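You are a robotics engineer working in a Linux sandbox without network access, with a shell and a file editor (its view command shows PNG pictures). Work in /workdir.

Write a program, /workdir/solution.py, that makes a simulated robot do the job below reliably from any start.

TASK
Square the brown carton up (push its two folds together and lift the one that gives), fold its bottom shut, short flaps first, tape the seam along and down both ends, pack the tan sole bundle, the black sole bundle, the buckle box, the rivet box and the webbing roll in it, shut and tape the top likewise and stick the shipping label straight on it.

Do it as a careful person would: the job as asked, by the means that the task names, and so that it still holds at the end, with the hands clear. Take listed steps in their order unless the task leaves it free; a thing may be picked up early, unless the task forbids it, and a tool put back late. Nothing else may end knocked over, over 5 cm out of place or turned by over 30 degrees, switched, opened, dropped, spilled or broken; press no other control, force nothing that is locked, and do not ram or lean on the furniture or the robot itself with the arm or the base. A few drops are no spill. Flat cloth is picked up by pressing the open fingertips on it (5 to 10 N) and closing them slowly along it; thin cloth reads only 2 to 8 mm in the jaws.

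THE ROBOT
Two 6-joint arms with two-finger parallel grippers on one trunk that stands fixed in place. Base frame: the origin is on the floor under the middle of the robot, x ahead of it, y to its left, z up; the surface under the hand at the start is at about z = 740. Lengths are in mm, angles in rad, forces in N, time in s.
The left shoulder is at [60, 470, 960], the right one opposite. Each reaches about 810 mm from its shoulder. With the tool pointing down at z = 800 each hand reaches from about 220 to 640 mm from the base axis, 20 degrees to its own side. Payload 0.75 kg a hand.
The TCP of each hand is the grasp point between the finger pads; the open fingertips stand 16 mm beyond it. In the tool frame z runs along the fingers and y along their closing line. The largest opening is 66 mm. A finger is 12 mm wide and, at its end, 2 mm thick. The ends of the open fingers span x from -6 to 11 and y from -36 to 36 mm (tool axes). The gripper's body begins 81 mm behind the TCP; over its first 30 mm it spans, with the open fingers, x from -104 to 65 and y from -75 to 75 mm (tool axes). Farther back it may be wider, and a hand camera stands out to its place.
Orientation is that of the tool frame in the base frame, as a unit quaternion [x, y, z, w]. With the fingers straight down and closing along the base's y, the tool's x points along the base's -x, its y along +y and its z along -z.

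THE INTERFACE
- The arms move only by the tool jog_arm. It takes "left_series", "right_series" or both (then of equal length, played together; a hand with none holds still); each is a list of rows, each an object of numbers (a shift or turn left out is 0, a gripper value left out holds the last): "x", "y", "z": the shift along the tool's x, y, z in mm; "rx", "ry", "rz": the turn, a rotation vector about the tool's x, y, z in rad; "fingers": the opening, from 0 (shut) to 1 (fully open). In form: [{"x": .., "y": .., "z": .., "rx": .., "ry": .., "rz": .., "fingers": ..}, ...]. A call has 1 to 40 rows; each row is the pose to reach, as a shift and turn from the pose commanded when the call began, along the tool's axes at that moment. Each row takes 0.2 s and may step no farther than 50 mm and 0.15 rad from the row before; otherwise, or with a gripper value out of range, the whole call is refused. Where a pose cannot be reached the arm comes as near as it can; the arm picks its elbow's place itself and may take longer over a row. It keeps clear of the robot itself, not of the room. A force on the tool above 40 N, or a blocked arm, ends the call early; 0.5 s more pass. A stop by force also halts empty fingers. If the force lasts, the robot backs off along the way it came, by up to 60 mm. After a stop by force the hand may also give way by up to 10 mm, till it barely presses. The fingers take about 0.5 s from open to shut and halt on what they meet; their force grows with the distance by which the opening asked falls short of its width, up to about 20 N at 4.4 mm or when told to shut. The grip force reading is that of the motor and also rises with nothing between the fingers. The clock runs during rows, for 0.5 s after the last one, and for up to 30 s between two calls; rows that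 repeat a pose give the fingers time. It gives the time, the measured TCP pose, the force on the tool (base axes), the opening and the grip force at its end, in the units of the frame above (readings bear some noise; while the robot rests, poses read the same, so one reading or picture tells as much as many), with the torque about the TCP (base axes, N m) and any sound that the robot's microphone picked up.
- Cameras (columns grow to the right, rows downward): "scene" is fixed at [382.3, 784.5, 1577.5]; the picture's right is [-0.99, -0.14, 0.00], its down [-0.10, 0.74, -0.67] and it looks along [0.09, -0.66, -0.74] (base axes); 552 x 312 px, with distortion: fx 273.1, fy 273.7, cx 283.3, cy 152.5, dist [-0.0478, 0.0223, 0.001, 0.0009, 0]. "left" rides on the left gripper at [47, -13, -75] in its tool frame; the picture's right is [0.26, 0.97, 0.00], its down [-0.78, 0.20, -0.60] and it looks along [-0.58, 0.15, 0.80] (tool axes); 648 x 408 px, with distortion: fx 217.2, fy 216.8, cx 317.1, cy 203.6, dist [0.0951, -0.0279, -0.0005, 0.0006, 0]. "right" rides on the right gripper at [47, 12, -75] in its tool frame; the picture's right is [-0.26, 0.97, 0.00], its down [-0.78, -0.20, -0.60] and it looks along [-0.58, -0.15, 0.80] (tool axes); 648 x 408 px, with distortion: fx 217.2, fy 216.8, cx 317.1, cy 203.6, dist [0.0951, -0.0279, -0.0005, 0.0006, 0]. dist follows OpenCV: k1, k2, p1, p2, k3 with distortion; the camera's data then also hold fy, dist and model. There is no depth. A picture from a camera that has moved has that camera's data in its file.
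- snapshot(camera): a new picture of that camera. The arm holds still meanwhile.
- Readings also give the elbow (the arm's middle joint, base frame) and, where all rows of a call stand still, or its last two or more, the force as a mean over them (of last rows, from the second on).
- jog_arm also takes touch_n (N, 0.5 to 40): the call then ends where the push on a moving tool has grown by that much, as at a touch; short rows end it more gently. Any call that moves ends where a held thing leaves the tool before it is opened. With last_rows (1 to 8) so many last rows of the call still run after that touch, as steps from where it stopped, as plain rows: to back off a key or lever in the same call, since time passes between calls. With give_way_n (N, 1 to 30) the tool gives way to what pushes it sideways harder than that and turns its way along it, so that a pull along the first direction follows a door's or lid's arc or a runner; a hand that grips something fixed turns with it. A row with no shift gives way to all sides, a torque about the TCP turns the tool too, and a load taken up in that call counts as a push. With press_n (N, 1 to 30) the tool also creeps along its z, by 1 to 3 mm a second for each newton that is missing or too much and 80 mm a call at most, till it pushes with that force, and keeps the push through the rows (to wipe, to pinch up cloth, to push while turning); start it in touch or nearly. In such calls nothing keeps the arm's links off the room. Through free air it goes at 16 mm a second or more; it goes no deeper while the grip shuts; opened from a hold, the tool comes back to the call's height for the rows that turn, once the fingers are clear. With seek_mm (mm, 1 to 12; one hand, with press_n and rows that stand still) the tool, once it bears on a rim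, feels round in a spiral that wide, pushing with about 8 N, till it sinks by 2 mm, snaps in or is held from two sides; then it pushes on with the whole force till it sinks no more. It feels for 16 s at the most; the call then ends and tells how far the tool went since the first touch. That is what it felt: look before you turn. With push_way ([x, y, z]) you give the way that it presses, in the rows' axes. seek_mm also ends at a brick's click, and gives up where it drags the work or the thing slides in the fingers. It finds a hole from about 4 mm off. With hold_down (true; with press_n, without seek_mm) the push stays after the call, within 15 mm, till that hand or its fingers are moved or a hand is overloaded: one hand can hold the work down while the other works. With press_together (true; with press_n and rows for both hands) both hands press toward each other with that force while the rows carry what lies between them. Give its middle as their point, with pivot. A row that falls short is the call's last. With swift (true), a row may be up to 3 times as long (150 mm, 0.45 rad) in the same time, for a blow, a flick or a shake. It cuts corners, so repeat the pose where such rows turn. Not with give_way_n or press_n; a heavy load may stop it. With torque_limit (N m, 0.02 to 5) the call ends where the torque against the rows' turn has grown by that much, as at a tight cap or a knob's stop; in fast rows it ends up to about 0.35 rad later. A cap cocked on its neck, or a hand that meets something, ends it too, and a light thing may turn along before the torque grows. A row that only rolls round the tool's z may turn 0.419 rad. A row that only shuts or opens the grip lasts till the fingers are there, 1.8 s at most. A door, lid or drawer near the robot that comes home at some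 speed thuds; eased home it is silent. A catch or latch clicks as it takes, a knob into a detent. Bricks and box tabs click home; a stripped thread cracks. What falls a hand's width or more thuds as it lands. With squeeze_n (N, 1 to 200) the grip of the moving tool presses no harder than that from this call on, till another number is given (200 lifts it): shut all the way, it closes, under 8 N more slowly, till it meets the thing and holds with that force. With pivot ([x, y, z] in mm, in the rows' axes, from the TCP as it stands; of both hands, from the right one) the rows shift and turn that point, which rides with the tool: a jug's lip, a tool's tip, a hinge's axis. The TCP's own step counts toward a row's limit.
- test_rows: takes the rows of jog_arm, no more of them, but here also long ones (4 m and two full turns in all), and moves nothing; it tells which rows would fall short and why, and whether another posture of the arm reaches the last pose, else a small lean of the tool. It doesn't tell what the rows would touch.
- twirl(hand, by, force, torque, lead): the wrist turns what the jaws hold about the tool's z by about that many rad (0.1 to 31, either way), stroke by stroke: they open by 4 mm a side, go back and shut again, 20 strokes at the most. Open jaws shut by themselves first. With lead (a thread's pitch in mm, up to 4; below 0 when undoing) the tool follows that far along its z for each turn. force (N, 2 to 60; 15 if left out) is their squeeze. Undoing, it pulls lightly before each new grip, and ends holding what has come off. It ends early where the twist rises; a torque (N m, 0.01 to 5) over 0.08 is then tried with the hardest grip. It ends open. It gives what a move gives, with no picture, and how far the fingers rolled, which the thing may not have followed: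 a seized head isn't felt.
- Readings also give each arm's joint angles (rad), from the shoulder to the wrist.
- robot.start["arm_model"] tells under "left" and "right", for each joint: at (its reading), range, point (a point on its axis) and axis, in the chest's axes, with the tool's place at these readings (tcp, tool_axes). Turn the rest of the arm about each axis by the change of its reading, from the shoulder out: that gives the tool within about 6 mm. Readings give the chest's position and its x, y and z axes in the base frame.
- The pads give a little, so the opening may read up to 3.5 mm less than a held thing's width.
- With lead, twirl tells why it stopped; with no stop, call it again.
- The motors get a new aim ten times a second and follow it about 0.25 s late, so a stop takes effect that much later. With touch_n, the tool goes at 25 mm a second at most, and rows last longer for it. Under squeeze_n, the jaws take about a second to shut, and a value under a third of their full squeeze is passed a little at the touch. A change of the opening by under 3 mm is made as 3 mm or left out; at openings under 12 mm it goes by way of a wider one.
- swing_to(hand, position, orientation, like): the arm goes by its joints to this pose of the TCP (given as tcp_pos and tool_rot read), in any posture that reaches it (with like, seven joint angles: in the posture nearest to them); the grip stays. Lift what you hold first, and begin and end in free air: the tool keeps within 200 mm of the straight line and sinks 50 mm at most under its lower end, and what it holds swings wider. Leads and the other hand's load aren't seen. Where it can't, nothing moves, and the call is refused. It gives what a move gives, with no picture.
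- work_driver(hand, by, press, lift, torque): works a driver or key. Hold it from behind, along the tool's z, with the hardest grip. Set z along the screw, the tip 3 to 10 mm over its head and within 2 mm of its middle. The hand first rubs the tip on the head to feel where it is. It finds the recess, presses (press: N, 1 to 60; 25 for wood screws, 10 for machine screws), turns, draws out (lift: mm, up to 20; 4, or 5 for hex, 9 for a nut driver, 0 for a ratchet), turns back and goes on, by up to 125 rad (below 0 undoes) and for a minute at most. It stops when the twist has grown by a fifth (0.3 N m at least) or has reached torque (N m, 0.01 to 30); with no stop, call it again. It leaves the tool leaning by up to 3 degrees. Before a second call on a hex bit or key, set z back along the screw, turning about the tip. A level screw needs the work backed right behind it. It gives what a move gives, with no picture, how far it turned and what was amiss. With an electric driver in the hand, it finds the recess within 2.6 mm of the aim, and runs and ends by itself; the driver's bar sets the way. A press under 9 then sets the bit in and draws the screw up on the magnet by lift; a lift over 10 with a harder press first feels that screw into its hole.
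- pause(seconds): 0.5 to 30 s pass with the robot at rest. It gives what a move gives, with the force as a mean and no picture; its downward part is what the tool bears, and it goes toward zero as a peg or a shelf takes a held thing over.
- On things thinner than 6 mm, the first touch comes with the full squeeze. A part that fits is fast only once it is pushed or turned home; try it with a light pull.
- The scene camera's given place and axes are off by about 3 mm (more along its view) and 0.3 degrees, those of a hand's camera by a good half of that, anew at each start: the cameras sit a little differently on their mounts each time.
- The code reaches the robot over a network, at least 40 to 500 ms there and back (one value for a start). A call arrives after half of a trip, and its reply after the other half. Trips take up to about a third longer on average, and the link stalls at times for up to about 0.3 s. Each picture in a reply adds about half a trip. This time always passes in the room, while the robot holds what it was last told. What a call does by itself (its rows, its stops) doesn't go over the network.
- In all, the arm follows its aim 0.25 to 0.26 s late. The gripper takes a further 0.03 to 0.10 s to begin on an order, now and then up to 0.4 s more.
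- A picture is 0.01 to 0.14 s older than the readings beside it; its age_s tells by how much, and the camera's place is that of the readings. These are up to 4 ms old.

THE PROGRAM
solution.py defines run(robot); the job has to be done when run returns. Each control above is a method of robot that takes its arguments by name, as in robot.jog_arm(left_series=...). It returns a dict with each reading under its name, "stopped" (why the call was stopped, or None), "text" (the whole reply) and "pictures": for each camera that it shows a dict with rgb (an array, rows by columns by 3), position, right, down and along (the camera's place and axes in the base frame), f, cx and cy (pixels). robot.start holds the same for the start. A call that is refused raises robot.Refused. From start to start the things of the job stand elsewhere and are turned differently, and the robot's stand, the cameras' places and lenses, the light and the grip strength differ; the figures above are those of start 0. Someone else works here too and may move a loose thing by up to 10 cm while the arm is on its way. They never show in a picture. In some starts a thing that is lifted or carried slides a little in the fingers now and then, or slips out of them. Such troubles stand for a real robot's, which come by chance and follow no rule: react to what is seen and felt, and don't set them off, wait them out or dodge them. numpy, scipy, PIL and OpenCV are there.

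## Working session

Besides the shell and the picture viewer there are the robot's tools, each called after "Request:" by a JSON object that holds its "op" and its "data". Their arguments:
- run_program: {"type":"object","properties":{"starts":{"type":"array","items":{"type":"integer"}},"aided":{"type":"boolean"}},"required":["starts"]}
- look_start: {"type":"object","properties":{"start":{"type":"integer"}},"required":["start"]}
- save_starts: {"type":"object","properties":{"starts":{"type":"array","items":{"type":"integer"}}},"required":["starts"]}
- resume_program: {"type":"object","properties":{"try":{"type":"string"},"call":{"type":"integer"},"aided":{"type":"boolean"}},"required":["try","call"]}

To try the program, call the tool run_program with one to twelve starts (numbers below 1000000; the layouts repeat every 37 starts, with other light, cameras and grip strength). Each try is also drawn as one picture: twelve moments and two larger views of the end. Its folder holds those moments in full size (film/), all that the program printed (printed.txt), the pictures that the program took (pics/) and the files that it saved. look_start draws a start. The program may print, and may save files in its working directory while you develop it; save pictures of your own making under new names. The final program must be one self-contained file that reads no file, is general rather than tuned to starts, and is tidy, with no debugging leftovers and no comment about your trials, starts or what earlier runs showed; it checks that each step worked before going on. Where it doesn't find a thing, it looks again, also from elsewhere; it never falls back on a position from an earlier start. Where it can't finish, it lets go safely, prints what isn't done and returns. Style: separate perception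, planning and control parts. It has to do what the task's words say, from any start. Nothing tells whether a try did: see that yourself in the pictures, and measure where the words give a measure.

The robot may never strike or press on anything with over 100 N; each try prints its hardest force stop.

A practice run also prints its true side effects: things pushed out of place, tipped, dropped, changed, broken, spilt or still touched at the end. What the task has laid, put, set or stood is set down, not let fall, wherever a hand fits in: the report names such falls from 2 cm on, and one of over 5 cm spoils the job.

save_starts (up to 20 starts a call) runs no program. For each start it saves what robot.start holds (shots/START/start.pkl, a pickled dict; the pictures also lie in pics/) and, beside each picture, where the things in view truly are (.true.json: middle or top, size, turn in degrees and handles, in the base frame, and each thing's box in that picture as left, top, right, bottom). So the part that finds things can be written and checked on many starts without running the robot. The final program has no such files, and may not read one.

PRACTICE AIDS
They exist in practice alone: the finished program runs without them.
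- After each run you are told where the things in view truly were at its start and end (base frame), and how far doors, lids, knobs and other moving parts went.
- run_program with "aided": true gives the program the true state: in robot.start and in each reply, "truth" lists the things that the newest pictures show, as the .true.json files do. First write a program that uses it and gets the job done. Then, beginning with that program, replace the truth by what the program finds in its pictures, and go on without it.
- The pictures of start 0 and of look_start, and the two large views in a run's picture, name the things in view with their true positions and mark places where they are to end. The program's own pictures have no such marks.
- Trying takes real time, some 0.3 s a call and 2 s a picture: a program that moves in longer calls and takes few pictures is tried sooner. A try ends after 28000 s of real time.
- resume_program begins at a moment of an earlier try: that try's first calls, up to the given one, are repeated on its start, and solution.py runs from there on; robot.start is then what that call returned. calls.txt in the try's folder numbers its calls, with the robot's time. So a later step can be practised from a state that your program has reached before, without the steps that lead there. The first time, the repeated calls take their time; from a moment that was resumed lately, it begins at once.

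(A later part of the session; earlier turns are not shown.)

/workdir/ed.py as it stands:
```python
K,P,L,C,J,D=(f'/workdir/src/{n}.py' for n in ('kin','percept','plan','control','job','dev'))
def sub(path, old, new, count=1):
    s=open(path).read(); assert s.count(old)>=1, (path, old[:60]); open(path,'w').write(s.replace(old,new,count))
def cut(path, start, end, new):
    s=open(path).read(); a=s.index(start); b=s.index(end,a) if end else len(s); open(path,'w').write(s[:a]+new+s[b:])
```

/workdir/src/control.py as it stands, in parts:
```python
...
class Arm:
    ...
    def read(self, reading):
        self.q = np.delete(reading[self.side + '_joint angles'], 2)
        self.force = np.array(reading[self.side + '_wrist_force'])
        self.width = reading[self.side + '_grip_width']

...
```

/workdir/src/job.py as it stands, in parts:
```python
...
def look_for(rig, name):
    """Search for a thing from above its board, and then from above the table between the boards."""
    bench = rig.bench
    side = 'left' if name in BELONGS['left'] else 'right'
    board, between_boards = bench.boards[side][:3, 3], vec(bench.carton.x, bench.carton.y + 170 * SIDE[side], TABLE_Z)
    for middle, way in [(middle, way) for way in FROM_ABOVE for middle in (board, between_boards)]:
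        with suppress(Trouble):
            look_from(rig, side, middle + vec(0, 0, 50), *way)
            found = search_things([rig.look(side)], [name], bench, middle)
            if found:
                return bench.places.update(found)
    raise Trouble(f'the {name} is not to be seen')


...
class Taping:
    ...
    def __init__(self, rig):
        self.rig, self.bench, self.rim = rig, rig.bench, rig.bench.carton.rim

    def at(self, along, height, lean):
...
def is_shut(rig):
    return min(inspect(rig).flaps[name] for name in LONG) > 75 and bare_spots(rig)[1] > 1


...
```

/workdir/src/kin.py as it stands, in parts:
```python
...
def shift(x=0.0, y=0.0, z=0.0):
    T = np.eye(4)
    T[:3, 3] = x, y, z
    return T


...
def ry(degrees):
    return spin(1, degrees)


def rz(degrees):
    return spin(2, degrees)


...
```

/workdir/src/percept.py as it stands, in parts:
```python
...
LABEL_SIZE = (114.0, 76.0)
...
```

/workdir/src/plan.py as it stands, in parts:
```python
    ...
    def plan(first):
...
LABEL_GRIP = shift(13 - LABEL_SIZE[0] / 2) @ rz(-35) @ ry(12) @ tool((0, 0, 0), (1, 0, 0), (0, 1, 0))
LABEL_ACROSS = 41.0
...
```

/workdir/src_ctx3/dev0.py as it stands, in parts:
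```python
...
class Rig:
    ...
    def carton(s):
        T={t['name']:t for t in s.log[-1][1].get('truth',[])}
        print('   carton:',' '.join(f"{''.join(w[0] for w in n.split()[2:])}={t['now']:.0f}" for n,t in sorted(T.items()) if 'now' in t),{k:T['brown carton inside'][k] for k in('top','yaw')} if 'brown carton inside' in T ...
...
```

```bash
cd /workdir && sed -n 1,330p src/plan.py
```

```text
# ======================================================================
# Planning: clearances and hand poses
# ======================================================================

def skin(solid, spacing):
    """Points on the edges and diagonals of a convex solid."""
    pairs = [(a, b) for a in range(len(solid)) for b in range(a)]
    return np.concatenate([np.linspace(solid[a], solid[b], int(np.linalg.norm(solid[a] - solid[b]) / spacing) + 2)
                           for a, b in pairs])


FINGER_SKIN = thinned(skin(finger_solids(np.eye(4), 0)[0], 4.0), 5.0)
BODY_SKIN = thinned(np.concatenate([skin(solid, 9.0) for solid in hand_solids(np.eye(4), 0)[2:]]), 10.0)


def hand_points(T, width, tips=0.0):
    """Points all over a hand, leaving out the last `tips` mm of the fingers."""
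    finger = FINGER_SKIN[FINGER_SKIN[:, 2] <= TIP - tips] + vec(0, width / 2, 0)
    return place(T, np.concatenate([finger, finger * vec(1, -1, 1), BODY_SKIN]))


def gap(points, boxes, enough=60.0):
    """The least distance from some points to some boxes, up to `enough`; below zero inside."""
    low, high, least = points.min(axis=0) - enough, points.max(axis=0) + enough, enough
    for box in boxes:
        if np.all(box.max(axis=0) > low) and np.all(box.min(axis=0) < high):
            edges = box[[4, 2, 1]] - box[0]
            size = np.sqrt((edges ** 2).sum(axis=1))
            beyond = np.abs((edges / size[:, None]) @ (points - box.mean(axis=0)).T) - size[:, None] / 2
            least = min(least, (np.sqrt((np.maximum(beyond, 0) ** 2).sum(axis=0)) + np.minimum(beyond.max(axis=0), 0)).min())
    return least


def hand_boxes(T, width):
    """Boxes that enclose a hand."""
    return hand_solids(T, width)[2:] + [block(T, (-12, -width / 2 - 10, -15), (16, width / 2 + 10, TIP)),
                                        block(T, (-16, -width / 2 - 28, -80), (30, width / 2 + 28, -15))]


def ease(side, poses, obstacles, width, tips=0.0, beat=0.0):
    """How comfortably an arm takes these poses in turn: 1 with room to spare, below 0 not at all.

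    `obstacles` is a list of boxes, or one such list for each pose.  The search ends once it cannot beat `beat`."""
    least, q = 1.0, None
    for T in poses:
        found = inverse(side, T)
        if not found:
            return -np.inf
        q = found[0] if q is None else q + wrap(found[0] - q, 2 * np.pi)
        stretch = np.linalg.norm(T[:3, 3] - HAND * T[:3, 2] - shoulder(side))
        least = min(least, (REACH - stretch) / 20, joint_margin(q) / 0.25 - 0.2, q[4] / 0.25 - 0.3)
    for k, T in enumerate(poses):
        if least > beat:
            boxes = obstacles[k] if obstacles and isinstance(obstacles[0], list) else obstacles
            least = min(least, gap(hand_points(T, width, tips), boxes, 12) / 12)
    return least


def best_of(side, options, poses_of, obstacles, width, tips=0.0):
    """The first option whose poses are comfortable, or else the most comfortable one, and its comfort."""
    best, most = None, 0.0
    for option in options:
        comfort = ease(side, poses_of(option), obstacles, width, tips, most)
        if comfort > most:
            best, most = option, comfort
        if most >= 1:
            break
    return best, most


def choose(side, options, poses_of, obstacles, width, tips=0.0, what='do that'):
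    best, _ = best_of(side, options, poses_of, obstacles, width, tips)
    expect(best is not None, f'the {side} hand has no room to {what}')
    return best


def choose_hand(options, poses_of, obstacles, width, what):
    """The hand that is more comfortable with one of its options, and that option."""
    found = {side: best_of(side, options[side], poses_of, obstacles, width) for side in options}
    side = max(found, key=lambda side: found[side][1])
    expect(found[side][0] is not None, f'neither hand has room to {what}')
    return side, found[side][0]


def best_pair(shares, poses_of, obstacles, widths, tips=0.0):
    """An option for each hand such that they also keep clear of each other, and their comfort.

    Each of `shares` gives both hands a list of options; `obstacles` is a list of boxes for each pose."""
    best, most = None, 0.0
    for options, first in ((options, first) for options in shares for first in SIDE):
        one, comfort = best_of(first, options[first], poses_of, obstacles, widths[first], tips)
        if comfort > most:
            both = [boxes + hand_boxes(T, widths[first] + 16) for boxes, T in zip(obstacles, poses_of(one))]
            two, other = best_of(OTHER[first], options[OTHER[first]], poses_of, both, widths[OTHER[first]], tips)
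            if min(comfort, other) > most:
                best, most = {first: one, OTHER[first]: two}, min(comfort, other)
        if most >= 0.9:
            break
    return best, most


def choose_both(shares, poses_of, obstacles, widths, tips=0.0, what='do that'):
    best, _ = best_pair(shares, poses_of, obstacles, widths, tips)
    expect(best is not None, f'the hands have no room to {what}')
    return best


FOREARM_SKIN = thinned(skin(block(np.eye(4), (-32, -48, 0), (32, 48, FOREARM + 30)), 20.0), 25.0)


def home(side):
    """A pose high above the hand's own board, out of the other one's way."""
    return tool((330, 380 * SIDE[side], 1050), (0.1, 0, -1), (-1, 0, 0))


def straight(side, q, T):
    """Joint angles that take the hand straight from q to a pose, or None."""
    start, way = forward(side, q), [q]
    count = int(np.linalg.norm(T[:3, 3] - start[:3, 3]) / 15) + 1
    for k in range(1, count + 1):
        after = nearest_posture(side, between(start, T, k / count), way[-1])
        if after is None or joint_margin(after) < 0.05 or np.abs(after - way[-1]).max() > 0.4:
            return None
        way.append(after)
    return way


# Straight ways out of a tight place: back along the fingers, up, and towards the shoulder.
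EXITS = ((0, 0, 0), (0, 45, 0), (45, 0, 0), (0, 100, 0), (100, 0, 0), (50, 100, 0), (0, 70, 70), (0, 170, 0), (0, 170, 90),
         (0, 20, 110), (0, 260, 60))


def route(side, start, end, shapes, obstacles, resting, room=24.0, swerves=(0,)):
    """Joint angles along a clear way between two postures: a straight way out, and the rest.

    `shapes` are the points that ride with the tool at the start and at the end; a detour leads past the pose `resting`."""
    def clearance(q, shape):
        _, fore, _, hand = chain(side, q)
        return min(gap(place(hand, shape), obstacles, room), gap(place(fore, FOREARM_SKIN), obstacles, room))

    def exits(q, shape):
        T, least = forward(side, q), min(clearance(q, shape), 12) - 3
        inward = unit((shoulder(side) - T[:3, 3]) * (1, 1, 0))
        ways = [straight(side, q, shift(*(place(rz(swerve), inward) * near + vec(0, 0, up))) @ T @ shift(z=-back))
                for back, up, near in EXITS for swerve in (swerves if near else (0,))]
        ways = [(way, clearance(way[-1], either)) for way in ways if way and all(clearance(q, shape) >= least for q in way[::2])]
        return [(way, margin) for way, margin in ways if margin >= least]

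    def sweep(a, b):
        return np.abs(a - b) @ vec(450, 450, 400, 150, 220, 90)

    def clear(a, b, at_a, at_b):
        length = sweep(a, b)
        shares = np.linspace(0, 1, int(length / 25) + 2)
        return all(clearance(a + (b - a) * s, either) >= min(room, at_a + 0.1 * s * length, at_b + 0.1 * (1 - s) * length) - 3
                   for s in shares[np.argsort(np.arange(len(shares)) % 4, kind='stable')])

    def cost(plan):
        out, via, back, at_a, at_b = plan
        stops = [start, out[-1], *via, back[-1], end]
        return sum(map(sweep, stops, stops[1:])) + 25 * (2 * room - at_a - at_b)

    if clearance(end, shapes[1]) < 0:
        raise Trouble(f'the {side} hand has no room at {np.round(forward(side, end)[:3, 3])}')
    either = thinned(np.concatenate(shapes), 12.0)
    vias = [[]] + [inverse(side, T)[:1] for T in (resting, shift(-40, -SIDE[side] * 130, 90) @ resting)]
    outs, backs, tried = exits(start, shapes[0]), exits(end, shapes[1]), {}
    plans = [(out, via, back, at_a, at_b) for out, at_a in outs for back, at_b in backs for via in vias]
    for out, via, back, at_a, at_b in sorted(plans, key=cost):
        stops, margins = [out[-1], *via, back[-1]], [at_a, *[room] * len(via), at_b]
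        for leg in zip(stops, stops[1:], margins, margins[1:]):
            key = np.r_[leg[0], leg[1]].tobytes()
            tried[key] = tried[key] if key in tried else clear(*leg)
            if not tried[key]:
                break
        else:
            across = [q for a, b in zip(stops, stops[1:]) for q in np.linspace(a, b, int(sweep(a, b) / 15) + 2)[1:]]
            return out, out[-1:] + across + back[-2::-1]
    if len(swerves) == 1:
        return route(side, start, end, shapes, obstacles, resting, 16.0, (0, 45, -45, 90, -90))
    raise Trouble(f'the {side} hand finds no clear way to {np.round(forward(side, end)[:3, 3])}')


def leaning(side, x, y, z, tilt, towards, yaw):
    """A pose of the left hand, or its mirror image for the right one; at yaw 0 the camera is on the robot's side."""
    s = SIDE[side]
    return tool((x, s * y, z), (sin(tilt) * cos(towards), s * sin(tilt) * sin(towards), -cos(tilt)), (-cos(yaw), -s * sin(yaw), 0))


def lookout(side, target, distance, elevation, azimuth, obstacles, load=()):
    """A pose whose camera sees a target over the fingers from about that way; the azimuth is mirrored for the right hand."""
    s = SIDE[side]
    sight = inv(tool((47, -13 * s, -75), (-0.32, 0.08 * s, 1), (1, 0, 0), 0))
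    options = [tool(target + distance * way, -way, -vec(cos(roll), s * sin(roll), 0), 0) @ sight
               for up, aside in ((0, 0), (0, 20), (0, -20), (12, 0), (12, 40), (-12, 20), (12, -40), (25, 60), (-25, 60))
               for way in [vec(cos(elevation + up) * cos(azimuth + aside), s * cos(elevation + up) * sin(azimuth + aside),
                               sin(elevation + up))]
               for roll in (0, 45, -45, 90, -90, 135, -135)]
    options = [T for T in options if not load or gap(place(T, np.concatenate([skin(box, 30.0) for box in load])), obstacles) > 25]
    return choose(side, options, lambda T: [T, T @ shift(z=25)], obstacles, 66, what='look from')


DOWN = tool((0, 0, 0), (0, 0, -1), (-1, 0, 0))


def pointings(tilts):
    """Ways to point the fingers down, the more upright ones first, as poses with the fingertips at the origin."""
    return [rz(towards) @ ry(-tilt) @ rz(roll) @ DOWN
            for tilt in tilts for towards in range(0, 360, 30) for roll in range(0, 360, 45)]


def touching(pointing, point, normal, off=0.0, finger=0.0):
    """A pointing, moved so that the fingertip at the tool's y = `finger` stands `off` before a point of a surface.

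    The normal points into the surface."""
    corners = place(pointing, [(x, finger + y, TIP) for x in (-6, 11) for y in ((0, 2 * np.sign(finger)) if finger else (-2, 2))])
    depth = corners @ normal
    leading = np.average(corners, axis=0, weights=np.exp(depth / 2))
    return shift(*(point - leading - normal * (depth.max() - leading @ normal + off))) @ pointing


def pressing(carton, name, angle, pointing, way=1, along=0.0, radius=60.0, off=0.0, width=0.0):
    """A hand that pushes on a flap's outer face (way 1) or inner face (-1), and the direction of that push.

    A shut hand pushes with its fingertips, an open one straddles the flap and pushes with one pad."""
    F, T = carton.crease(name) @ ry(angle), rz(carton.yaw) @ pointing
    normal, point = way * F[:3, 0], place(F, (-way * CARD / 2, along, radius))
    if not width:
        return touching(T, point, normal, off), normal
    sign = way * np.sign(T[:3, 1] @ carton.crease(name)[:3, 0])
    T, facing = touching(T, point, normal, 0, -sign * width / 2), sign * T[:3, 1]
    past_edge = (place(T, (0, -sign * width / 2, TIP)) - point - (FLAP - radius) * F[:3, 2]) @ facing
    return shift(*(-facing * max(past_edge, 0) - normal * off)) @ T, normal


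def astride(tilts=(30, 45, 15), rolls=(0, 15, -15, 30, -30)):
    """Pointings that close across the seam and lean along it."""
    return [rx(roll) @ ry(way * tilt) @ tool((0, 0, 0), (0, 0, -1), (camera, 0, 0))
            for roll in rolls for tilt in tilts for way in (1, -1) for camera in (1, -1)]


DIAGONAL = np.degrees(np.arctan2(WIDTH + 2 * CARD, LENGTH + 2 * CARD))


def straddle(side, shear, tilt, camera, swivel, off=0.0):
    """An open hand with a pad on either side of an upright corner, in a frame whose x runs along the carton's diagonal."""
    corner = (LENGTH / 2 + CARD + WIDTH / 2 * cos(shear), WIDTH / 2 + CARD, 0)
    wall = 2 * (DIAGONAL + swivel)
    return (rz(90 + 90 * SIDE[side] - DIAGONAL) @ shift(*np.negative(corner)) @ rz(DIAGONAL + swivel)
            @ shift(33 * sin(wall) - off - max(11 * camera * sin(tilt), -6 * camera * sin(tilt)), 33 * cos(wall))
            @ ry(tilt) @ tool((0, 0, 0), (1, 0, 0), (0, 0, camera)))


def flipping(carton, stage, option, off=0.0):
    """A hand on its corner while the carton's diagonal has a pose and the carton is rolled about it."""
    (diagonal, roll), (side, way, camera, tilts, swivel) = stage, option
    return diagonal @ rx(way * roll) @ straddle(side, carton.shear, np.interp(roll, (0, 180), tilts), camera, swivel, off)


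def plan_flip(bench, carton, goal):
    """The stages of turning the carton over, an option for each hand, and their comfort."""
    start = carton.rim @ shift(z=-63) @ rz(DIAGONAL)
    end = level(goal.x, goal.y, goal.yaw - DIAGONAL, TABLE_Z + 63 + CARD / 2)
    high = [level(*A[:2, 3], heading(A), 935) for A in (start, end)]
    stages = ([(between(start, high[0], share, 0), 0) for share in (0, 0.5)]
              + [(between(*high, k ** 2 / 36, 0), 30 * k) for k in range(7)]
              + [(between(high[1], end, share, 0), 180) for share in (0.25, 0.5, 1)])
    body = [place(inv(start), plate) for plate in carton.solids()]
    shares = [{side: [(side, way, camera, tilts, swivel) for swivel in (0, -8, 8) for camera in (1, -1)
                      for tilts in ((25, -35), (15, -40), (35, -40), (35, -30))] for side in SIDE} for way in (1, -1)]
    obstacles = [bench.obstacles('carton') + [place(A @ rx(roll), plate) for plate in body] * (roll % 180 == 0)
                 for A, roll in stages]
    return stages, *best_pair(shares, lambda option: [flipping(carton, stage, option, 18) for stage in stages], obstacles,
                              dict.fromkeys(SIDE, 66))


def hook(side, point, tilt, swivel=0.0, lean=0.0, width=66.0):
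    """In the carton's frame: the hand whose outer finger lays its pad's edge against the fold on that side."""
    s = SIDE[side]
    T = rx(-s * lean) @ rz(s * swivel) @ tool((0, 0, 0), (0, -s * sin(tilt), -cos(tilt)), (-1, 0, 0))
    return shift(*point) @ T @ shift(y=-s * width / 2)


def edge_hook(side, flat, turn, along, lean, off=0.0):
    """A hook on one of the flat carton's edges: a fold at turn 0, the flaps' ends at 90."""
    T = ry(lean) @ hook(side, (0, 0, 0), 11)
    lowest = place(T, [(x, SIDE[side] * 33, TIP) for x in (-6, 11)])[:, 2].min()
    half = FLAT_SIZE[turn % 180 == 0] / 2
    height = 7 if turn % 180 == 0 and SIDE[side] * cos(turn) < 0 else 2.5
    return flat.frame @ shift(y=-WIDTH / 2) @ rz(turn) @ shift(along, SIDE[side] * (half + off), height - lowest) @ T


def opening_stage(C, shear, heights, slide, back_off=-1.5):
    """Both hooks for a tube opened to `shear`, slid to the right by `slide` times its shrinking, and the diagonal."""
    y = -slide * WIDTH * (1 - cos(shear))
    swivel, lean = np.interp(shear, (10, 16), (0, -90)), np.interp(shear, (12, 40, 90), (0, 5, 50))
    left = hook('left', (-10, y + LENGTH / 2 + CARD * sin(shear) - 6 * sin(swivel) * cos(lean) + back_off,
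                         heights[0] + 4 * sin(lean)), 15, swivel, lean)
    right = hook('right', (-10, y - LENGTH / 2 - WIDTH * cos(shear) - back_off,
                           heights[1] + WIDTH * (sin(shear) - sin(2)) - np.interp(shear, (20, 70), (0, 10))),
                 np.interp(shear, (20, 70), (15, 25)))
    return C @ left, C @ right, C[:3, :3] @ unit((0, LENGTH + WIDTH * cos(shear), -WIDTH * sin(shear)))


def notch(C, shear, lean):
    """The right hook in the fold that it has lifted; it may lean along that fold to reach further."""
    lean = np.interp(shear, (82, 100), (0, lean))
    return (C @ shift(-10, -LENGTH / 2 - WIDTH * cos(shear), CARD + WIDTH * sin(shear) + 7 * sin(lean)) @ ry(-lean)
            @ hook('right', (0, 0, 0), np.interp(shear, (96, 134), (20, 35))))


def towards_end(carton, name, end):
    """The sign of the way along a flap's crease that leads to the named wall."""
    return np.sign(place(inv(carton.crease(name)), carton.crease(end)[:3, 3])[1])


def flap_grips(carton, name, end, along, radius, tilts):
    """Poses, in a long flap's own frame, that pinch it towards one end and lean that way."""
    way = towards_end(carton, name, end)
    return [tool((0, way * along, radius), (0, -way * sin(tilt), -cos(tilt)), (0, way * camera, 0))
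            for tilt in tilts for camera in (1, -1)]


def on_flap(carton, name, grip, angle=None):
    """The hand's pose for a grip on a flap that stands at an angle, or as it is."""
    return carton.crease(name) @ ry(carton.flaps[name] if angle is None else angle) @ grip
```

```bash
cd /workdir && sed -n 330,600p src/plan.py
```

```text
def wedge(carton, across, tilt, camera, height):
    """An open hand in the gap between the short flaps, closing along the seam."""
    return carton.rim @ shift(0, across, height) @ rx(-tilt) @ tool((0, 0, 0), (0, 0, -1), (0, camera, 0))


LONG_FLAP = {'left': 'back', 'right': 'front'}

# A flap springs back by about 30 degrees.  Let go anywhere else than near its rest, it would shove the carton away.
FOLDS = {'left': ((70.0, 46.0), (64.0, 42.0), (50.0, 40.0)), 'right': ((63.0, 36.0), (50.0, 24.0))}


def long_flap_grip(bench, way, side, carryings):
    """A grip for carrying the carton along a way by a long flap, and its comfort.

    With the grip come the flap's angles: while carrying, at the furthest afterwards, and on letting go."""
    carton, goal, name = bench.carton, way[-1], LONG_FLAP[side]
    folded = goal.changed(dict.fromkeys(LONG, 37.0)).solids((name, *SHORT))

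    def poses(option):
        grip, carrying, furthest, letting_go = option
        return ([on_flap(carton, name, grip) @ shift(z=-55)]
                + [on_flap(carton, name, grip, angle) for angle in np.linspace(carton.flaps[name], carrying, 5)]
                + [on_flap(stage, name, grip, carrying) for stage in way]
                + [on_flap(goal, name, grip, angle) for angle in np.linspace((carrying, furthest), (furthest, letting_go), 6).T.flat]
                + [on_flap(goal, name, grip, letting_go) @ shift(z=-40)])

    for fold, carrying in product(FOLDS[side], carryings):
        options = [(grip, max(carrying, carton.flaps[name]), *fold) for grip in flap_grips(carton, name, side, 76, 46, (55, 50, 45, 60, 40, 35))
                   if gap(hand_points(on_flap(goal, name, grip, fold[0]), 2), folded) > 1]
        option, comfort = best_of(side, options, poses, bench.obstacles('carton'), 30)
        if comfort > 0.15:
            break
    return option, comfort


def plan_long_flaps(bench, way):
    """How to fold the long flaps and carry the carton by them along a way.

    Gives the hand that begins, both grips, and how the other hand holds the short flaps down meanwhile."""
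    carton = bench.carton

    def plan(first):
        carryings = {'left': (48, 38, 30), 'right': (60,) if first == 'right' else (40, 15)}
        found = {side: long_flap_grip(bench, way, side, carryings[side]) for side in SIDE}
        grips, comfort = {side: found[side][0] for side in SIDE}, min(found[side][1] for side in SIDE)
        if not comfort or carton.flaps[LONG_FLAP[first]] > 25:
            return (first, grips, None), 2 * comfort
        over = min(45, grips[first][1])
        boxes = (bench.obstacles(*SHORT) + carton.changed({LONG_FLAP[first]: over}).solids(SHORT)
                 + hand_boxes(on_flap(carton, LONG_FLAP[first], grips[first][0], over), 0))
        wedging, room = best_of(OTHER[first], [(SIDE[first] * across, tilt, camera) for tilt in (0, 7, 14, 21)
                                               for across in (12, 0, 24, -12, -24) for camera in (1, -1)],
                                lambda option: [wedge(carton, *option, height) for height in (-12, 40, 70)], boxes, 56)
        return (first, grips, wedging), min(comfort, room)

    best, comfort = max(map(plan, SIDE), key=lambda found: found[1])
    expect(comfort > 0, 'the hands have no room to fold the long flaps')
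    return best


def carried(start, goal, share):
    """The carton part of the way to another place, turning about its middle."""
    x, y, _ = start.middle + share * (goal.middle - start.middle)
    return start.placed(x, y, start.yaw + share * wrap(goal.yaw - start.yaw))


def sliding_way(bench, goal):
    """Stages of the flat carton on its way to a place, and whether its right end has to be lifted over the things beside it."""
    def room(stage, side):
        outline = skin(block(stage.frame @ shift(y=-WIDTH / 2), (*np.divide(FLAT_SIZE, -2), 0), (*np.divide(FLAT_SIZE, 2), 0)), 15.0)
        return gap(outline, [board_solid(side, bench.boards[side], (-60, 60))])

    def centred(stage):
        asides = (0, 4, -4, 8, -8, 12, -12, 18, -18)
        return max((stage.changed(y=stage.y + aside) for aside in asides), key=lambda there: min(8, *(room(there, side) for side in SIDE)))

    def kept_right(stage):
        return stage if room(stage, 'left') > 8 else kept_right(stage.changed(y=stage.y - 4))

    direct = [carried(bench.carton, goal, share) for share in np.linspace(0, 1, 9)[1:-1]]
    way = list(map(centred, direct))
    lifted = min(room(stage, side) for stage in way for side in SIDE) < -6
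    return [bench.carton, *(map(kept_right, direct) if lifted else way), goal], lifted


def free_place(bench, carton, spot, room=8.0, least_x=0.0):
    """The carton as near to a spot (x, y, yaw) as the table's edge and the other things allow."""
    others = [board_solid(side, T, (-60, 60)) for side, T in bench.boards.items()] + bench.things(*bench.packed)
    shape = np.concatenate([skin(plate, 25.0) for plate in carton.placed(0, 0, spot[2]).solids()])
    shape = thinned(shape[shape[:, 2] < LABEL_Z], 10.0)
    least_x = max(least_x, bench.edge[0, 3] + (110 if isinstance(carton, Tube) else 66))
    spots = sorted(patch(spot, 130, 5.0).reshape(-1, 2), key=lambda place: np.hypot(*(place - spot[:2])))
    for least in (room, room - 4, room - 8):
        for x, y in spots:
            if x > least_x and gap(shape + (x, y, 0), others) > least:
                return carton.placed(x, y, spot[2])
    raise Trouble('there is no room for the carton on the table')


def hook_room(bench, flat):
    """How much room the things on the boards leave for the hooks at both folds of the flat carton."""
    hooks = opening_stage(flat.frame, flat.shear, (2, 8.5), 0, 0)[:2]
    return min(gap(hand_points(T, 66), bench.things()) for T in hooks)


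def opening_place(bench, flat):
    """Where the flat carton is to be shifted next on its way to a place where it can be opened and taken up."""
    if abs(flat.yaw) > 25:
        return free_place(bench, flat, (400, flat.middle[1], np.sign(flat.yaw) * max(12, abs(flat.yaw) - 60)), 2)
    middle = np.mean([T[1, 3] for T in bench.boards.values()])
    return max((free_place(bench, flat, (455, middle + aside, 0), 2) for aside in range(-45, 20, 8)),
               key=lambda there: min(hook_room(bench, there), 16) - abs(there.middle[1] - flat.middle[1]) / 50)


def folding_place(bench, carton):
    """A place where one of the hands reaches well over the carton's middle."""
    there = free_place(bench, carton, (380, -45, 88))
    return there if there.y < -15 else free_place(bench, carton, (380, 45, 88))


def taping_place(bench, carton):
    """A place where the left hand can take the gun along the whole seam, and has room to take it up beside the carton."""
    y = np.clip(bench.boards['left'][1, 3] - 325, -40, -18)
    return free_place(bench, carton.changed(dict.fromkeys(WALLS, 60.0)), (385, y, 46 + y / 10), least_x=378)


ROLLER = 12.0
GUN_GRIP = tool((-172, 33, -12), (sin(35), 0, -cos(35)), (1, 0, 0))


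def lifting_way(bench, name, lying, grip):
    """The hand's way up with a thing.

    Lying flat in the air the gun would twist in the fingers, so it is raised on its nose and then carried upright."""
    if name != 'gun':
        return [shift(z=48) @ lying @ grip]

    upright = level(420, bench.carton.y + 310, 45, 900) @ gun_at(0, 0, 0) @ grip

    def way(turn, about):
        raised = [lying @ shift(184 * cos(pitch) - 172 - pitch / 2, 33, -29) @ shift(-about) @ rz(turn * min(1, pitch / 21))
                  @ shift(about) @ ry(pitch) @ shift(-12, -33, 29) @ grip for pitch in range(0, 57, 7)]
        return raised + [frame(between(raised[-1], upright, 0.25)[:3, :3], raised[-1][:3, 3] + (-20, 15, 100)), upright]

    gun = place(inv(grip), np.concatenate([skin(box, 15.0) for box in boxes_of('gun', np.eye(4))]))
    others = bench.things('gun') + bench.carton.solids()
    ways = [way(turn, about) for turn in (20, 35, 0, -6, 50) for about in (60, 0, 120, 184)]
    return choose('left', [way for way in ways if min(gap(place(T, gun), others) for T in way[2:]) > 5],
                  lambda way: way[1:], others, 22, what='raise the gun')


def gun_at(along, height, lean):
    """In the rim's frame: the gun with its roller there and its handle leaning forward."""
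    return shift(along, 0, height) @ ry(lean) @ frame(np.column_stack([(0, 0, -1), (-1, 0, 0), (0, 1, 0)]), 0)


def gun_reaches(carton):
    """Whether the left arm can take the gun to both ends of the seam, the near one without meeting the robot's own stand."""
    ways = [gun_at(*station) for station in ((-150, -43, 0), (108, 14, 60), (134, 6, 77), (126, -36, 77))]
    return (carton.legs or carton.x > 365) and ease('left', [carton.rim @ T @ GUN_GRIP for T in ways], [], 22) > 0.1


def holding_shut(bench):
    """The open right hand's way down on the long flaps, a fingertip on each.

    It lands square enough to the seam to miss the gap between them, and then swings its arm out of the gun's way."""
    rim = bench.carton.rim
    guns = [rim @ gun_at(*station) for station in ((-150, -43, 0), (-120, 12, 2), (-70, 14, 5))]
    gun, hand = ([box for T in guns for box in boxes(T)] for boxes in (partial(boxes_of, 'gun'), lambda T: hand_boxes(T @ GUN_GRIP, 22)))

    def room(way):
        forearm = place(chain('right', posture('right', way[-1]))[1], FOREARM_SKIN)
        return min(gap(forearm, gun) - 8, gap(forearm, hand, 28) - 24, gap(hand_points(way[-1], 66), gun) + 1)

    ways = [[rim @ shift(along, 0, height) @ rz(turn) @ tool((0, 0, 0), (sin(tilt), 0, -cos(tilt)), (1, 0, 0))
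             for height, turn, tilt in ((75, 40, 40), (34, 40, 40), (14, 40, 42), (5, last_turn, last_tilt))]
            for last_turn in (46, 52) for last_tilt in (42, 47) for along in (60, 68, 50)]
    ways = [way for way in ways if ease('right', way, bench.obstacles('carton'), 66) > 0.15]
    expect(ways, 'the right hand has no room to hold the flaps down')
    return max(ways, key=room)


def steadying(carton):
    """Ways for the right hand to lean on the front flap, clear of the seam."""
    return [carton.rim @ tool((-20, -62, 3), (sin(25), sin(35), -cos(42)), (1, 0, 0)) @ rz(turn) for turn in (0, 180, 90, -90)]


GRIP_DEPTH = 13.0

# The soles lie crosswise at the ends and the boxes between them, which leaves room to bend the short flaps well in.
# Along and across the seam, height above the floor, height of letting go, and rolls of the hand to choose from.
SLOTS = {'tan sole bundle': (61, 0, 0, 0, (16, 19, 13)), 'black sole bundle': (-58, 0, 0, 0, (-16, -19, -13, -10)),
         'buckle box': (0, -34, 0, 6, (0,)), 'rivet box': (0, 42, 0, 8, (0,)), 'webbing roll': (0, -20, 36, 1, (0,))}


def slot(carton, name):
    along, across, height, _, _ = SLOTS[name]
    return level(carton.x, carton.y, carton.yaw, TABLE_Z + 2 * CARD) @ level(along, across, -90, height)


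def way_in(carton, name, grip, turn, roll, pitch):
    """The hand's way down into the carton with one of the goods, which it holds with `grip` in that thing's frame."""
    (length, width, _), goal = GOODS[name], slot(carton, name)
    lift = max(SLOTS[name][3], abs(sin(roll)) * width / 2 + abs(sin(pitch)) * length / 2)
    put = shift(z=lift) @ goal @ rx(roll) @ ry(pitch) @ rz(-turn) @ grip
    inward = shift(*(carton.rim[:3, 3] - goal[:3, 3]) * (0.2, 0.2, 0))
    return [inward @ shift(z=140) @ put, inward @ shift(z=55) @ put, shift(z=15) @ put, put]


def attitudes(name):
    """The turns, rolls and pitches with which one of the goods may be set down."""
    length, width, _ = GOODS[name]
    return [(turn, roll, pitch) for pitch in (0, 12, 22)[:3 if length < 100 else 1] for roll in SLOTS[name][4]
            for turn in ((0, 180) if length > width else range(0, 360, 30))]


def packing_grip(bench, name, carton):
    """How to take one of the goods with room both where it lies and in the carton, and the comfort of that.

    The way is told by how the jaws will cant the thing, and by the grip in the thing's frame."""
    def poses(option):
        attitude, cant, grip = option
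        take = bench.places[name] @ cant @ grip
        return [take, shift(z=50) @ take, *way_in(carton, name, grip, *attitude)[2::-1]]

    options = [(attitude, shift(z=20 * abs(sin(cant))) @ rx(cant),
                rz(attitude[0]) @ shift(off_middle, 0, GOODS[name][2] - GRIP_DEPTH) @ ry(-lean) @ DOWN)
               for cant in (0, 9, -9) for off_middle in (0, 10, -10)[:1 if cant else 3] for lean in (0, 7, -7, 15, 22, 29, 36)
               for attitude in attitudes(name)]
    option, comfort = best_of('right', sorted(options, key=lambda option: option[0][2]), poses,
                              bench.obstacles(name, 'carton') + carton.solids(), GOODS[name][1] + 8, 8)
    return option and option[1:], comfort


def splayed(carton):
    return carton.changed(dict.fromkeys(LONG, -41.0))


def packing_room(bench, carton):
    """The comfort with which the next two goods can be taken up beside the carton and set down in it."""
    waiting = [name for name in GOODS if name in bench.places][:2]
    return min([packing_grip(bench, name, splayed(carton))[1] for name in waiting], default=1)


def packing_place(bench):
    """A place for the carton that leaves room for packing even if it comes to stand a little aside."""
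    found = []
    for x in (380, 355, 335, 315):
        nearest = free_place(bench, splayed(Carton(0, 0, 0, legs=False)), (x, -45, 90)).changed(dict.fromkeys(LONG, 0.0))
        places = [nearest.changed(y=nearest.y + aside) for aside in range(-8, 41, 8)]
        rooms = [packing_room(bench, there) for there in places]
        found += [(min(0.4, *rooms[k - 1:k + 2]) + min(0.4, rooms[k]) / 4, places[k]) for k in range(1, len(places) - 1)]
        merit, best = max(found, key=lambda pair: pair[0])
        if merit > 0.42:
            break
    return best


def packing_way(bench, name, grip):
    ways = [way_in(bench.carton, name, grip, *attitude) for attitude in attitudes(name)]
    return choose('right', ways, lambda way: way[2::-1], bench.obstacles(), GOODS[name][1] + 8, 8, f'put the {name} in')


LABEL_GRIP = shift(13 - LABEL_SIZE[0] / 2) @ rz(-35) @ ry(12) @ tool((0, 0, 0), (1, 0, 0), (0, 1, 0))
LABEL_ACROSS = 41.0


def label_at(carton, along, height, pitch):
    """The hand that holds the label with its gripped end there, in the rim's frame."""
    return carton.rim @ shift(along, LABEL_ACROSS, height) @ ry(pitch) @ shift(LABEL_SIZE[0] / 2) @ LABEL_GRIP
```

```bash
cd /workdir && cat > p1.py <<'E'
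from ed import *
sub(L, """    return carton.rim @ shift(along, LABEL_ACROSS, height) @ ry(pitch) @ shift(LABEL_SIZE[0] / 2) @ LABEL_GRIP""",
"""    return (carton.rim @ shift(y=LABEL_ACROSS) @ rz(LABEL_SKEW) @ shift(along, 0, height) @ ry(pitch) @ shift(LABEL_SIZE[0] / 2)
            @ LABEL_GRIP)""")
sub(L, """LABEL_ACROSS = 41.0
""", """LABEL_ACROSS = 41.0
LABEL_SKEW = 3.0  # held by a corner of its end, the label hangs askew by this much
""")
sub(J, """        self.rig, self.bench, self.rim = rig, rig.bench, rig.bench.carton.rim
""", """        self.rig, self.bench = rig, rig.bench
        self.rim = rig.bench.carton.rim @ shift(y=-5 if rig.bench.carton.legs else -2)  # the carton gives way as it is held down
""")
sub(J, """    bench = rig.bench
    for _ in range(2):
        if not is_shut(rig):""", """    bench = rig.bench
    for _ in range(3):
        if not is_shut(rig):""")
sub(L, "'buckle box': (0, -34, 0, 6, (0,)), 'rivet box': (0, 42, 0, 8, (0,))", "'buckle box': (0, -34, 0, 2, (0,)), 'rivet box': (0, 42, 0, 3, (0,))")
E
python3 p1.py; grep -n "LABEL_SKEW\|self.rim =" src/*.py; cat src/control.py
```

```text
src/job.py:524:        self.rim = rig.bench.carton.rim @ shift(y=-5 if rig.bench.carton.legs else -2)  # the carton gives way as it is held down
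src/percept.py:625:        self.rim = level(x, y, yaw, TABLE_Z + HEIGHT + (FLAP if legs else CARD / 2))
src/plan.py:596:LABEL_SKEW = 3.0  # held by a corner of its end, the label hangs askew by this much
src/plan.py:601:    return (carton.rim @ shift(y=LABEL_ACROSS) @ rz(LABEL_SKEW) @ shift(along, 0, height) @ ry(pitch) @ shift(LABEL_SIZE[0] / 2)


# ======================================================================
# Control: soft arms made to follow poses
# ======================================================================

FRICTION_BAND = vec(0.005, 0.010, 0.008, 0.003, 0.0023, 0.005)
SAG = np.array([[0, 0, 0, 0], [0.0165, 0.010, 0.0024, 0], [0, 0.0098, 0.0022, 0],
                [0, 0, 0.009, 0], [0, 0, 0.005, 0], [0, 0, 0, 0]])
COMPLIANCE = vec(0.0105, 0.0035, 0.003, 0.022, 0.0125, 0.012)
LOADS = {'gun': (4.0, (-130, 45, 0)), 'label': (0.0, (0, 0, 0))}
ROW_TIME, ROW_SHIFT, ROW_TURN, LONGEST_SHIFT, LONGEST_TURN = 0.2, 32.0, 0.10, 46.0, 0.14


def in_steps(ways, step, turn, least=1, about=TIP):
    """Equally long lists of poses, filled in alike so that no step is longer than given."""
    filled = {side: way[:1] for side, way in ways.items()}
    for k in range(len(next(iter(ways.values()))) - 1):
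        gaps = np.array([as_six(inv(way[k]) @ way[k + 1]) for way in ways.values()])
        count = max(least, int(np.ceil(max(np.linalg.norm(gaps[:, :3], axis=1).max() / step,
                                           np.linalg.norm(gaps[:, 3:], axis=1).max() / turn))))
        for side, way in ways.items():
            filled[side] += [between(way[k], way[k + 1], i / count, about) for i in range(1, count + 1)]
    return filled


def row(change, fingers):
    values = dict(zip(('x', 'y', 'z', 'rx', 'ry', 'rz'), as_six(change).tolist()))
    return values if fingers is None else {**values, 'fingers': float(np.clip(fingers / 66.0, 0, 1))}


class Arm:
    """One arm: turns wanted tool poses into commands that allow for sag and joint friction."""

    def __init__(self, side, reading):
        self.side = side
        self.offset = np.zeros(6)
        self.bias = np.zeros(6)
        self.way = np.zeros(6)
        self.push = np.zeros(3)
        self.goal = None
        self.carry()
        self.read(reading)
        self.rejoin()

    def read(self, reading):
        self.q = np.delete(reading[self.side + '_joint angles'], 2)
        self.force = np.array(reading[self.side + '_wrist_force'])
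        self.width = reading[self.side + '_grip_width']

    def sag(self, q):
        """How far the joints yield to gravity, to the load and to the push that the hand is to give."""
        axes, points, links = joint_axes(self.side, q)
        torque = (np.cross(axes, place(links[3], self.push_at) - points) @ self.push
                  + np.cross(axes, place(links[3], self.weight_at) - points)[:, 2] * self.weight) / 1000
        return (SAG * gravity_levers(self.side, q)).sum(1) - COMPLIANCE * torque

    @property
    def pose(self):
        """Where the tool is believed to be."""
        return forward(self.side, self.q + self.offset)

    @property
    def lag(self):
        """How far the fingertips are from where they were sent."""
        return tip_of(self.pose) - tip_of(self.goal)

    def boxes(self):
        """Boxes round the arm and what it holds."""
        return (hand_boxes(self.pose, self.width) + limb_solids(self.side, self.q)[:2]
                + [place(self.pose, box) for box in self.load])

    def carry(self, name=None, held=np.eye(4), way_up=()):
        """Tell what the hand has taken, that thing's pose in the tool's frame, and the hand's way up from where it belongs."""
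        self.holds, self.held, self.way_up = name, held, way_up
        self.resting = way_up[-1] if name == 'gun' else home(self.side)
        self.weight, middle = LOADS.get(name, (1.5 * bool(name), (0, 0, 18)))
        self.weight_at, self.push_at = place(held, middle), held[:3, 3] if name == 'gun' else vec(0, 0, TIP)

    @property
    def load(self):
        return boxes_of(self.holds, self.held) if self.holds else []

    def rejoin(self, command=None):
        """Take the present place as the goal, as after a stop."""
        self.goal, self.q_goal = self.pose, self.q.copy()
        self.command = forward(self.side, self.aim(self.q)) if command is None else command
        self.push = np.zeros(3)

    def aim(self, q):
        """The joint command that brings the readings to q."""
        return q - self.sag(q) + FRICTION_BAND * self.way + self.bias

    def postures(self, poses):
        """The joint readings to aim for along a list of poses."""
        q, found = self.q_goal + self.offset, []
        for T in poses:
            after = nearest_posture(self.side, T, q)
            if after is None or joint_margin(after) < 0.03 or np.abs(after - q).max() > 0.9:
                raise Trouble(f'the {self.side} arm cannot reach {np.round(T[:3, 3])}')
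            q = after
            found.append(q - self.offset)
        return found

    def commands(self, poses, pushes):
        """The poses to command, beginning with the present command, for the hand to pass through these."""
        found = [self.command]
        for T, q, self.push in zip(poses, self.postures(poses), pushes):
            self.way = np.clip(self.way + (q - self.q_goal) / 0.0015, -1, 1)
            self.goal, self.q_goal, self.command = T, q, forward(self.side, self.aim(q))
            found.append(self.command)
        return found

    def correct(self, offset, base):
        """From now on take the joints to stand this much beyond their readings, and the shoulder to be at `base`."""
        self.command = base @ inv(STANDS[self.side]) @ self.command
        self.offset, STANDS[self.side] = offset, base
        self.goal = forward(self.side, self.q_goal + offset)

    def learn(self, gain):
        """Fold the error left after a move through free air into later commands."""
        self.bias += gain * np.clip(self.q_goal - self.q, -0.05, 0.05) * (np.abs(self.way) == 1)
        self.q_goal = self.q.copy()


class Rig:
    """Both arms and the cameras."""

    def __init__(self, robot):
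        self.robot = robot
        self.arms = {side: Arm(side, robot.start) for side in SIDE}
        self.eyes = Eyes(self.arms)
        self.reply = robot.start
        self.bench = None
        self.set_down, self.again = {}, False

    def take(self, reply):
        self.reply = reply
        for arm in self.arms.values():
            arm.read(reply)

    def look(self, camera):
        return self.eyes.view(camera, self.robot.snapshot(camera=camera)['pictures'][camera])

    def calibrate(self, views, things, reaches):
        """Fit the errors of the arms and cameras to views of some things; returns the poses of those."""
        things = self.eyes.calibrate(views, things, reaches)
        for side, arm in self.arms.items():
            error = self.eyes.errors[side]
            arm.correct(np.radians(error[Eyes.JOINTS]), stand(side, error[Eyes.STAND]))
        return things

    def play(self, tracks, fingers=None, push=None, **options):
        """Run equally long lists of poses, one row each.

        `push` gives, for a hand, the force that it is to exert by the last row, or one for each row."""
        fingers = fingers if isinstance(fingers, dict) else dict.fromkeys(tracks, fingers)
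        for side, track in tracks.items():
            self.arms[side].postures(track)
        ways = {}
        for side, track in tracks.items():
            arm = self.arms[side]
            wanted = np.array((push or {}).get(side, arm.push), float)
            ways[side] = arm.commands(track, wanted if wanted.ndim == 2 else np.linspace(arm.push, wanted, len(track) + 1)[1:])
        ways = in_steps(ways, LONGEST_SHIFT, LONGEST_TURN, about=0)
        for first in range(0, len(next(iter(ways.values()))) - 1, 40):
            series = {side + '_series': [row(inv(way[first]) @ T, fingers.get(side)) for T in way[first + 1:first + 41]]
                      for side, way in ways.items()}
            try:
                self.take(self.robot.jog_arm(**series, **options))
            except self.robot.Refused as refusal:
                for side, way in ways.items():
                    self.arms[side].rejoin(way[first])
                raise Trouble(f'a move was refused: {refusal}')
            stopped = self.reply['stopped'] or ('short of its goal' if 'out of reach' in self.reply['text'] else None)
            if stopped:
                for side in tracks:
                    arm = self.arms[side]
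                    arm.rejoin(forward(side, arm.q) if 'now the measured one' in self.reply['text'] else None)
                raise Trouble(f'a move was stopped: {stopped}')

    def move(self, left=None, right=None, speed=160.0, free=False, fingers=None, rows=1, push=None, **options):
        """Go through waypoints with one hand or both in step; `free` says that nothing is touched at the end."""
        ways = {side: way if isinstance(way, list) else [way]
                for side, way in (('left', left), ('right', right)) if way is not None}
        count = max(len(way) for way in ways.values())
        ways = {side: [self.arms[side].goal] + way + way[-1:] * (count - len(way)) for side, way in ways.items()}
        step = min(ROW_SHIFT, speed * ROW_TIME)
        change = max([np.linalg.norm(force - self.arms[side].push) for side, force in (push or {}).items()], default=0)
        ways = in_steps(ways, step, min(ROW_TURN, step / 100), max(rows, int(change / count / 3) + 1))
        self.play({side: way[1:] for side, way in ways.items()}, fingers, push, **options)
        for side in ways if free else ():
            self.arms[side].learn(0.7)

    def go(self, side, way, **options):
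        self.move(**{side: way}, **options)

    def travel(self, side, T, fingers=None):
        """Go round all that is known to a pose in free air."""
        arm, other = self.arms[side], self.arms[OTHER[side]]
        widths = arm.width, arm.width if fingers is None else fingers
        shapes = [thinned(np.concatenate([hand_points(np.eye(4), width)] + [skin(box, 12.0) for box in arm.load]), 12.0)
                  for width in widths]
        out, rest = route(side, arm.q_goal + arm.offset, posture(side, T), shapes, self.bench.obstacles() + other.boxes(), arm.resting)
        if abs(widths[0] - widths[1]) > 4 and len(out) > 2:
            self.follow(side, out)
            self.follow(side, rest, fingers)
        else:
            self.follow(side, out + rest[1:], fingers)
        arm.learn(0.7)

    def follow(self, side, way, fingers=None):
        """Pass through postures at an even pace."""
        poses = [forward(side, q) for q in way]
        steps = np.array([as_six(inv(A) @ B) for A, B in zip(poses, poses[1:])])
        rows = np.r_[0, np.cumsum(np.maximum(np.linalg.norm(steps[:, :3], axis=1) / ROW_SHIFT,
                                             np.linalg.norm(steps[:, 3:], axis=1) / ROW_TURN))]
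        times = np.linspace(0, rows[-1], int(rows[-1]) + 2)[1:]
        track = [forward(side, q) for q in np.column_stack([np.interp(times, rows, joint) for joint in np.transpose(way)])]
        self.play({side: track}, fingers, {side: np.zeros((len(track), 3))})

    def settle(self, *sides):
        """Work off the remaining error of hands that hang free."""
        for _ in range(3):
            late = [side for side in sides if np.linalg.norm(self.arms[side].lag) > 1.5]
            if not late:
                break
            self.move(**{side: self.arms[side].goal for side in late}, free=True)

    def rehearse(self, starts, ends, tolerance=1.0, speed=25.0):
        """Repeat a short approach through free air, correcting it each time, until it ends at the right height."""
        for _ in range(5):
            self.move(**{side: [starts[side], ends[side]] for side in ends}, speed=speed)
            if all(abs(self.arms[side].lag[2]) < tolerance for side in ends):
                break
            for side in ends:
                self.arms[side].learn(0.9)

    def wait(self, seconds):
        self.take(self.robot.pause(seconds=seconds))

    def grip(self, squeeze=200.0, **widths):
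        """Open or shut hands and wait until the fingers have come to rest."""
        for _ in range(4):
            before = {side: self.arms[side].width for side in widths}
            self.take(self.robot.jog_arm(**{side + '_series': [row(np.eye(4), width)] * 2 for side, width in widths.items()},
                                         squeeze_n=squeeze))
            if all(min(abs(self.arms[side].width - value) for value in (before[side], widths[side] or -9)) < 1.5 for side in widths):
                break
```

```bash
cd /workdir && cat > fb.sh <<'E'
#!/bin/bash
cd /workdir; cat src/kin.py src/percept.py src/plan.py src/control.py src/job.py > solution.py; python3 -c "import ast,sys; ast.parse(open('solution.py').read())" && wc solution.py
E
chmod +x fb.sh; cat mockall.sh; ./b.sh <<'E'
AID=False
E
timeout 550 ./mockall.sh 0 6 18 22 2>&1 | tail -20
```

```text
#!/bin/bash
# mockall.sh [starts...]
S="${@:-$(seq 0 36)}"
export OMP_NUM_THREADS=1 OPENBLAS_NUM_THREADS=1
echo $S | tr ' ' '\n' | xargs -P 2 -I{} sh -c 'python3 mock.py $FLAGS {} > /tmp/mock_{}.txt 2>&1'
for s in $S; do cat /tmp/mock_$s.txt | cut -c1-170 | tr '\n' '|' | sed 's/  */ /g' | cut -c1-420; echo; done
[0] 494 finished| calls 496 sim 1186s cpu 29s|

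[6] 513 finished| calls 515 sim 1209s cpu 30s open_tube/r/tan s:2|

[18] 493 finished| calls 495 sim 1181s cpu 40s|

[22] 508 finished| calls 510 sim 1213s cpu 31s open_tube/l/gun:3|
```

```bash
cd /workdir && ./fb.sh
```

```text
  2719  16996 132146 solution.py
```

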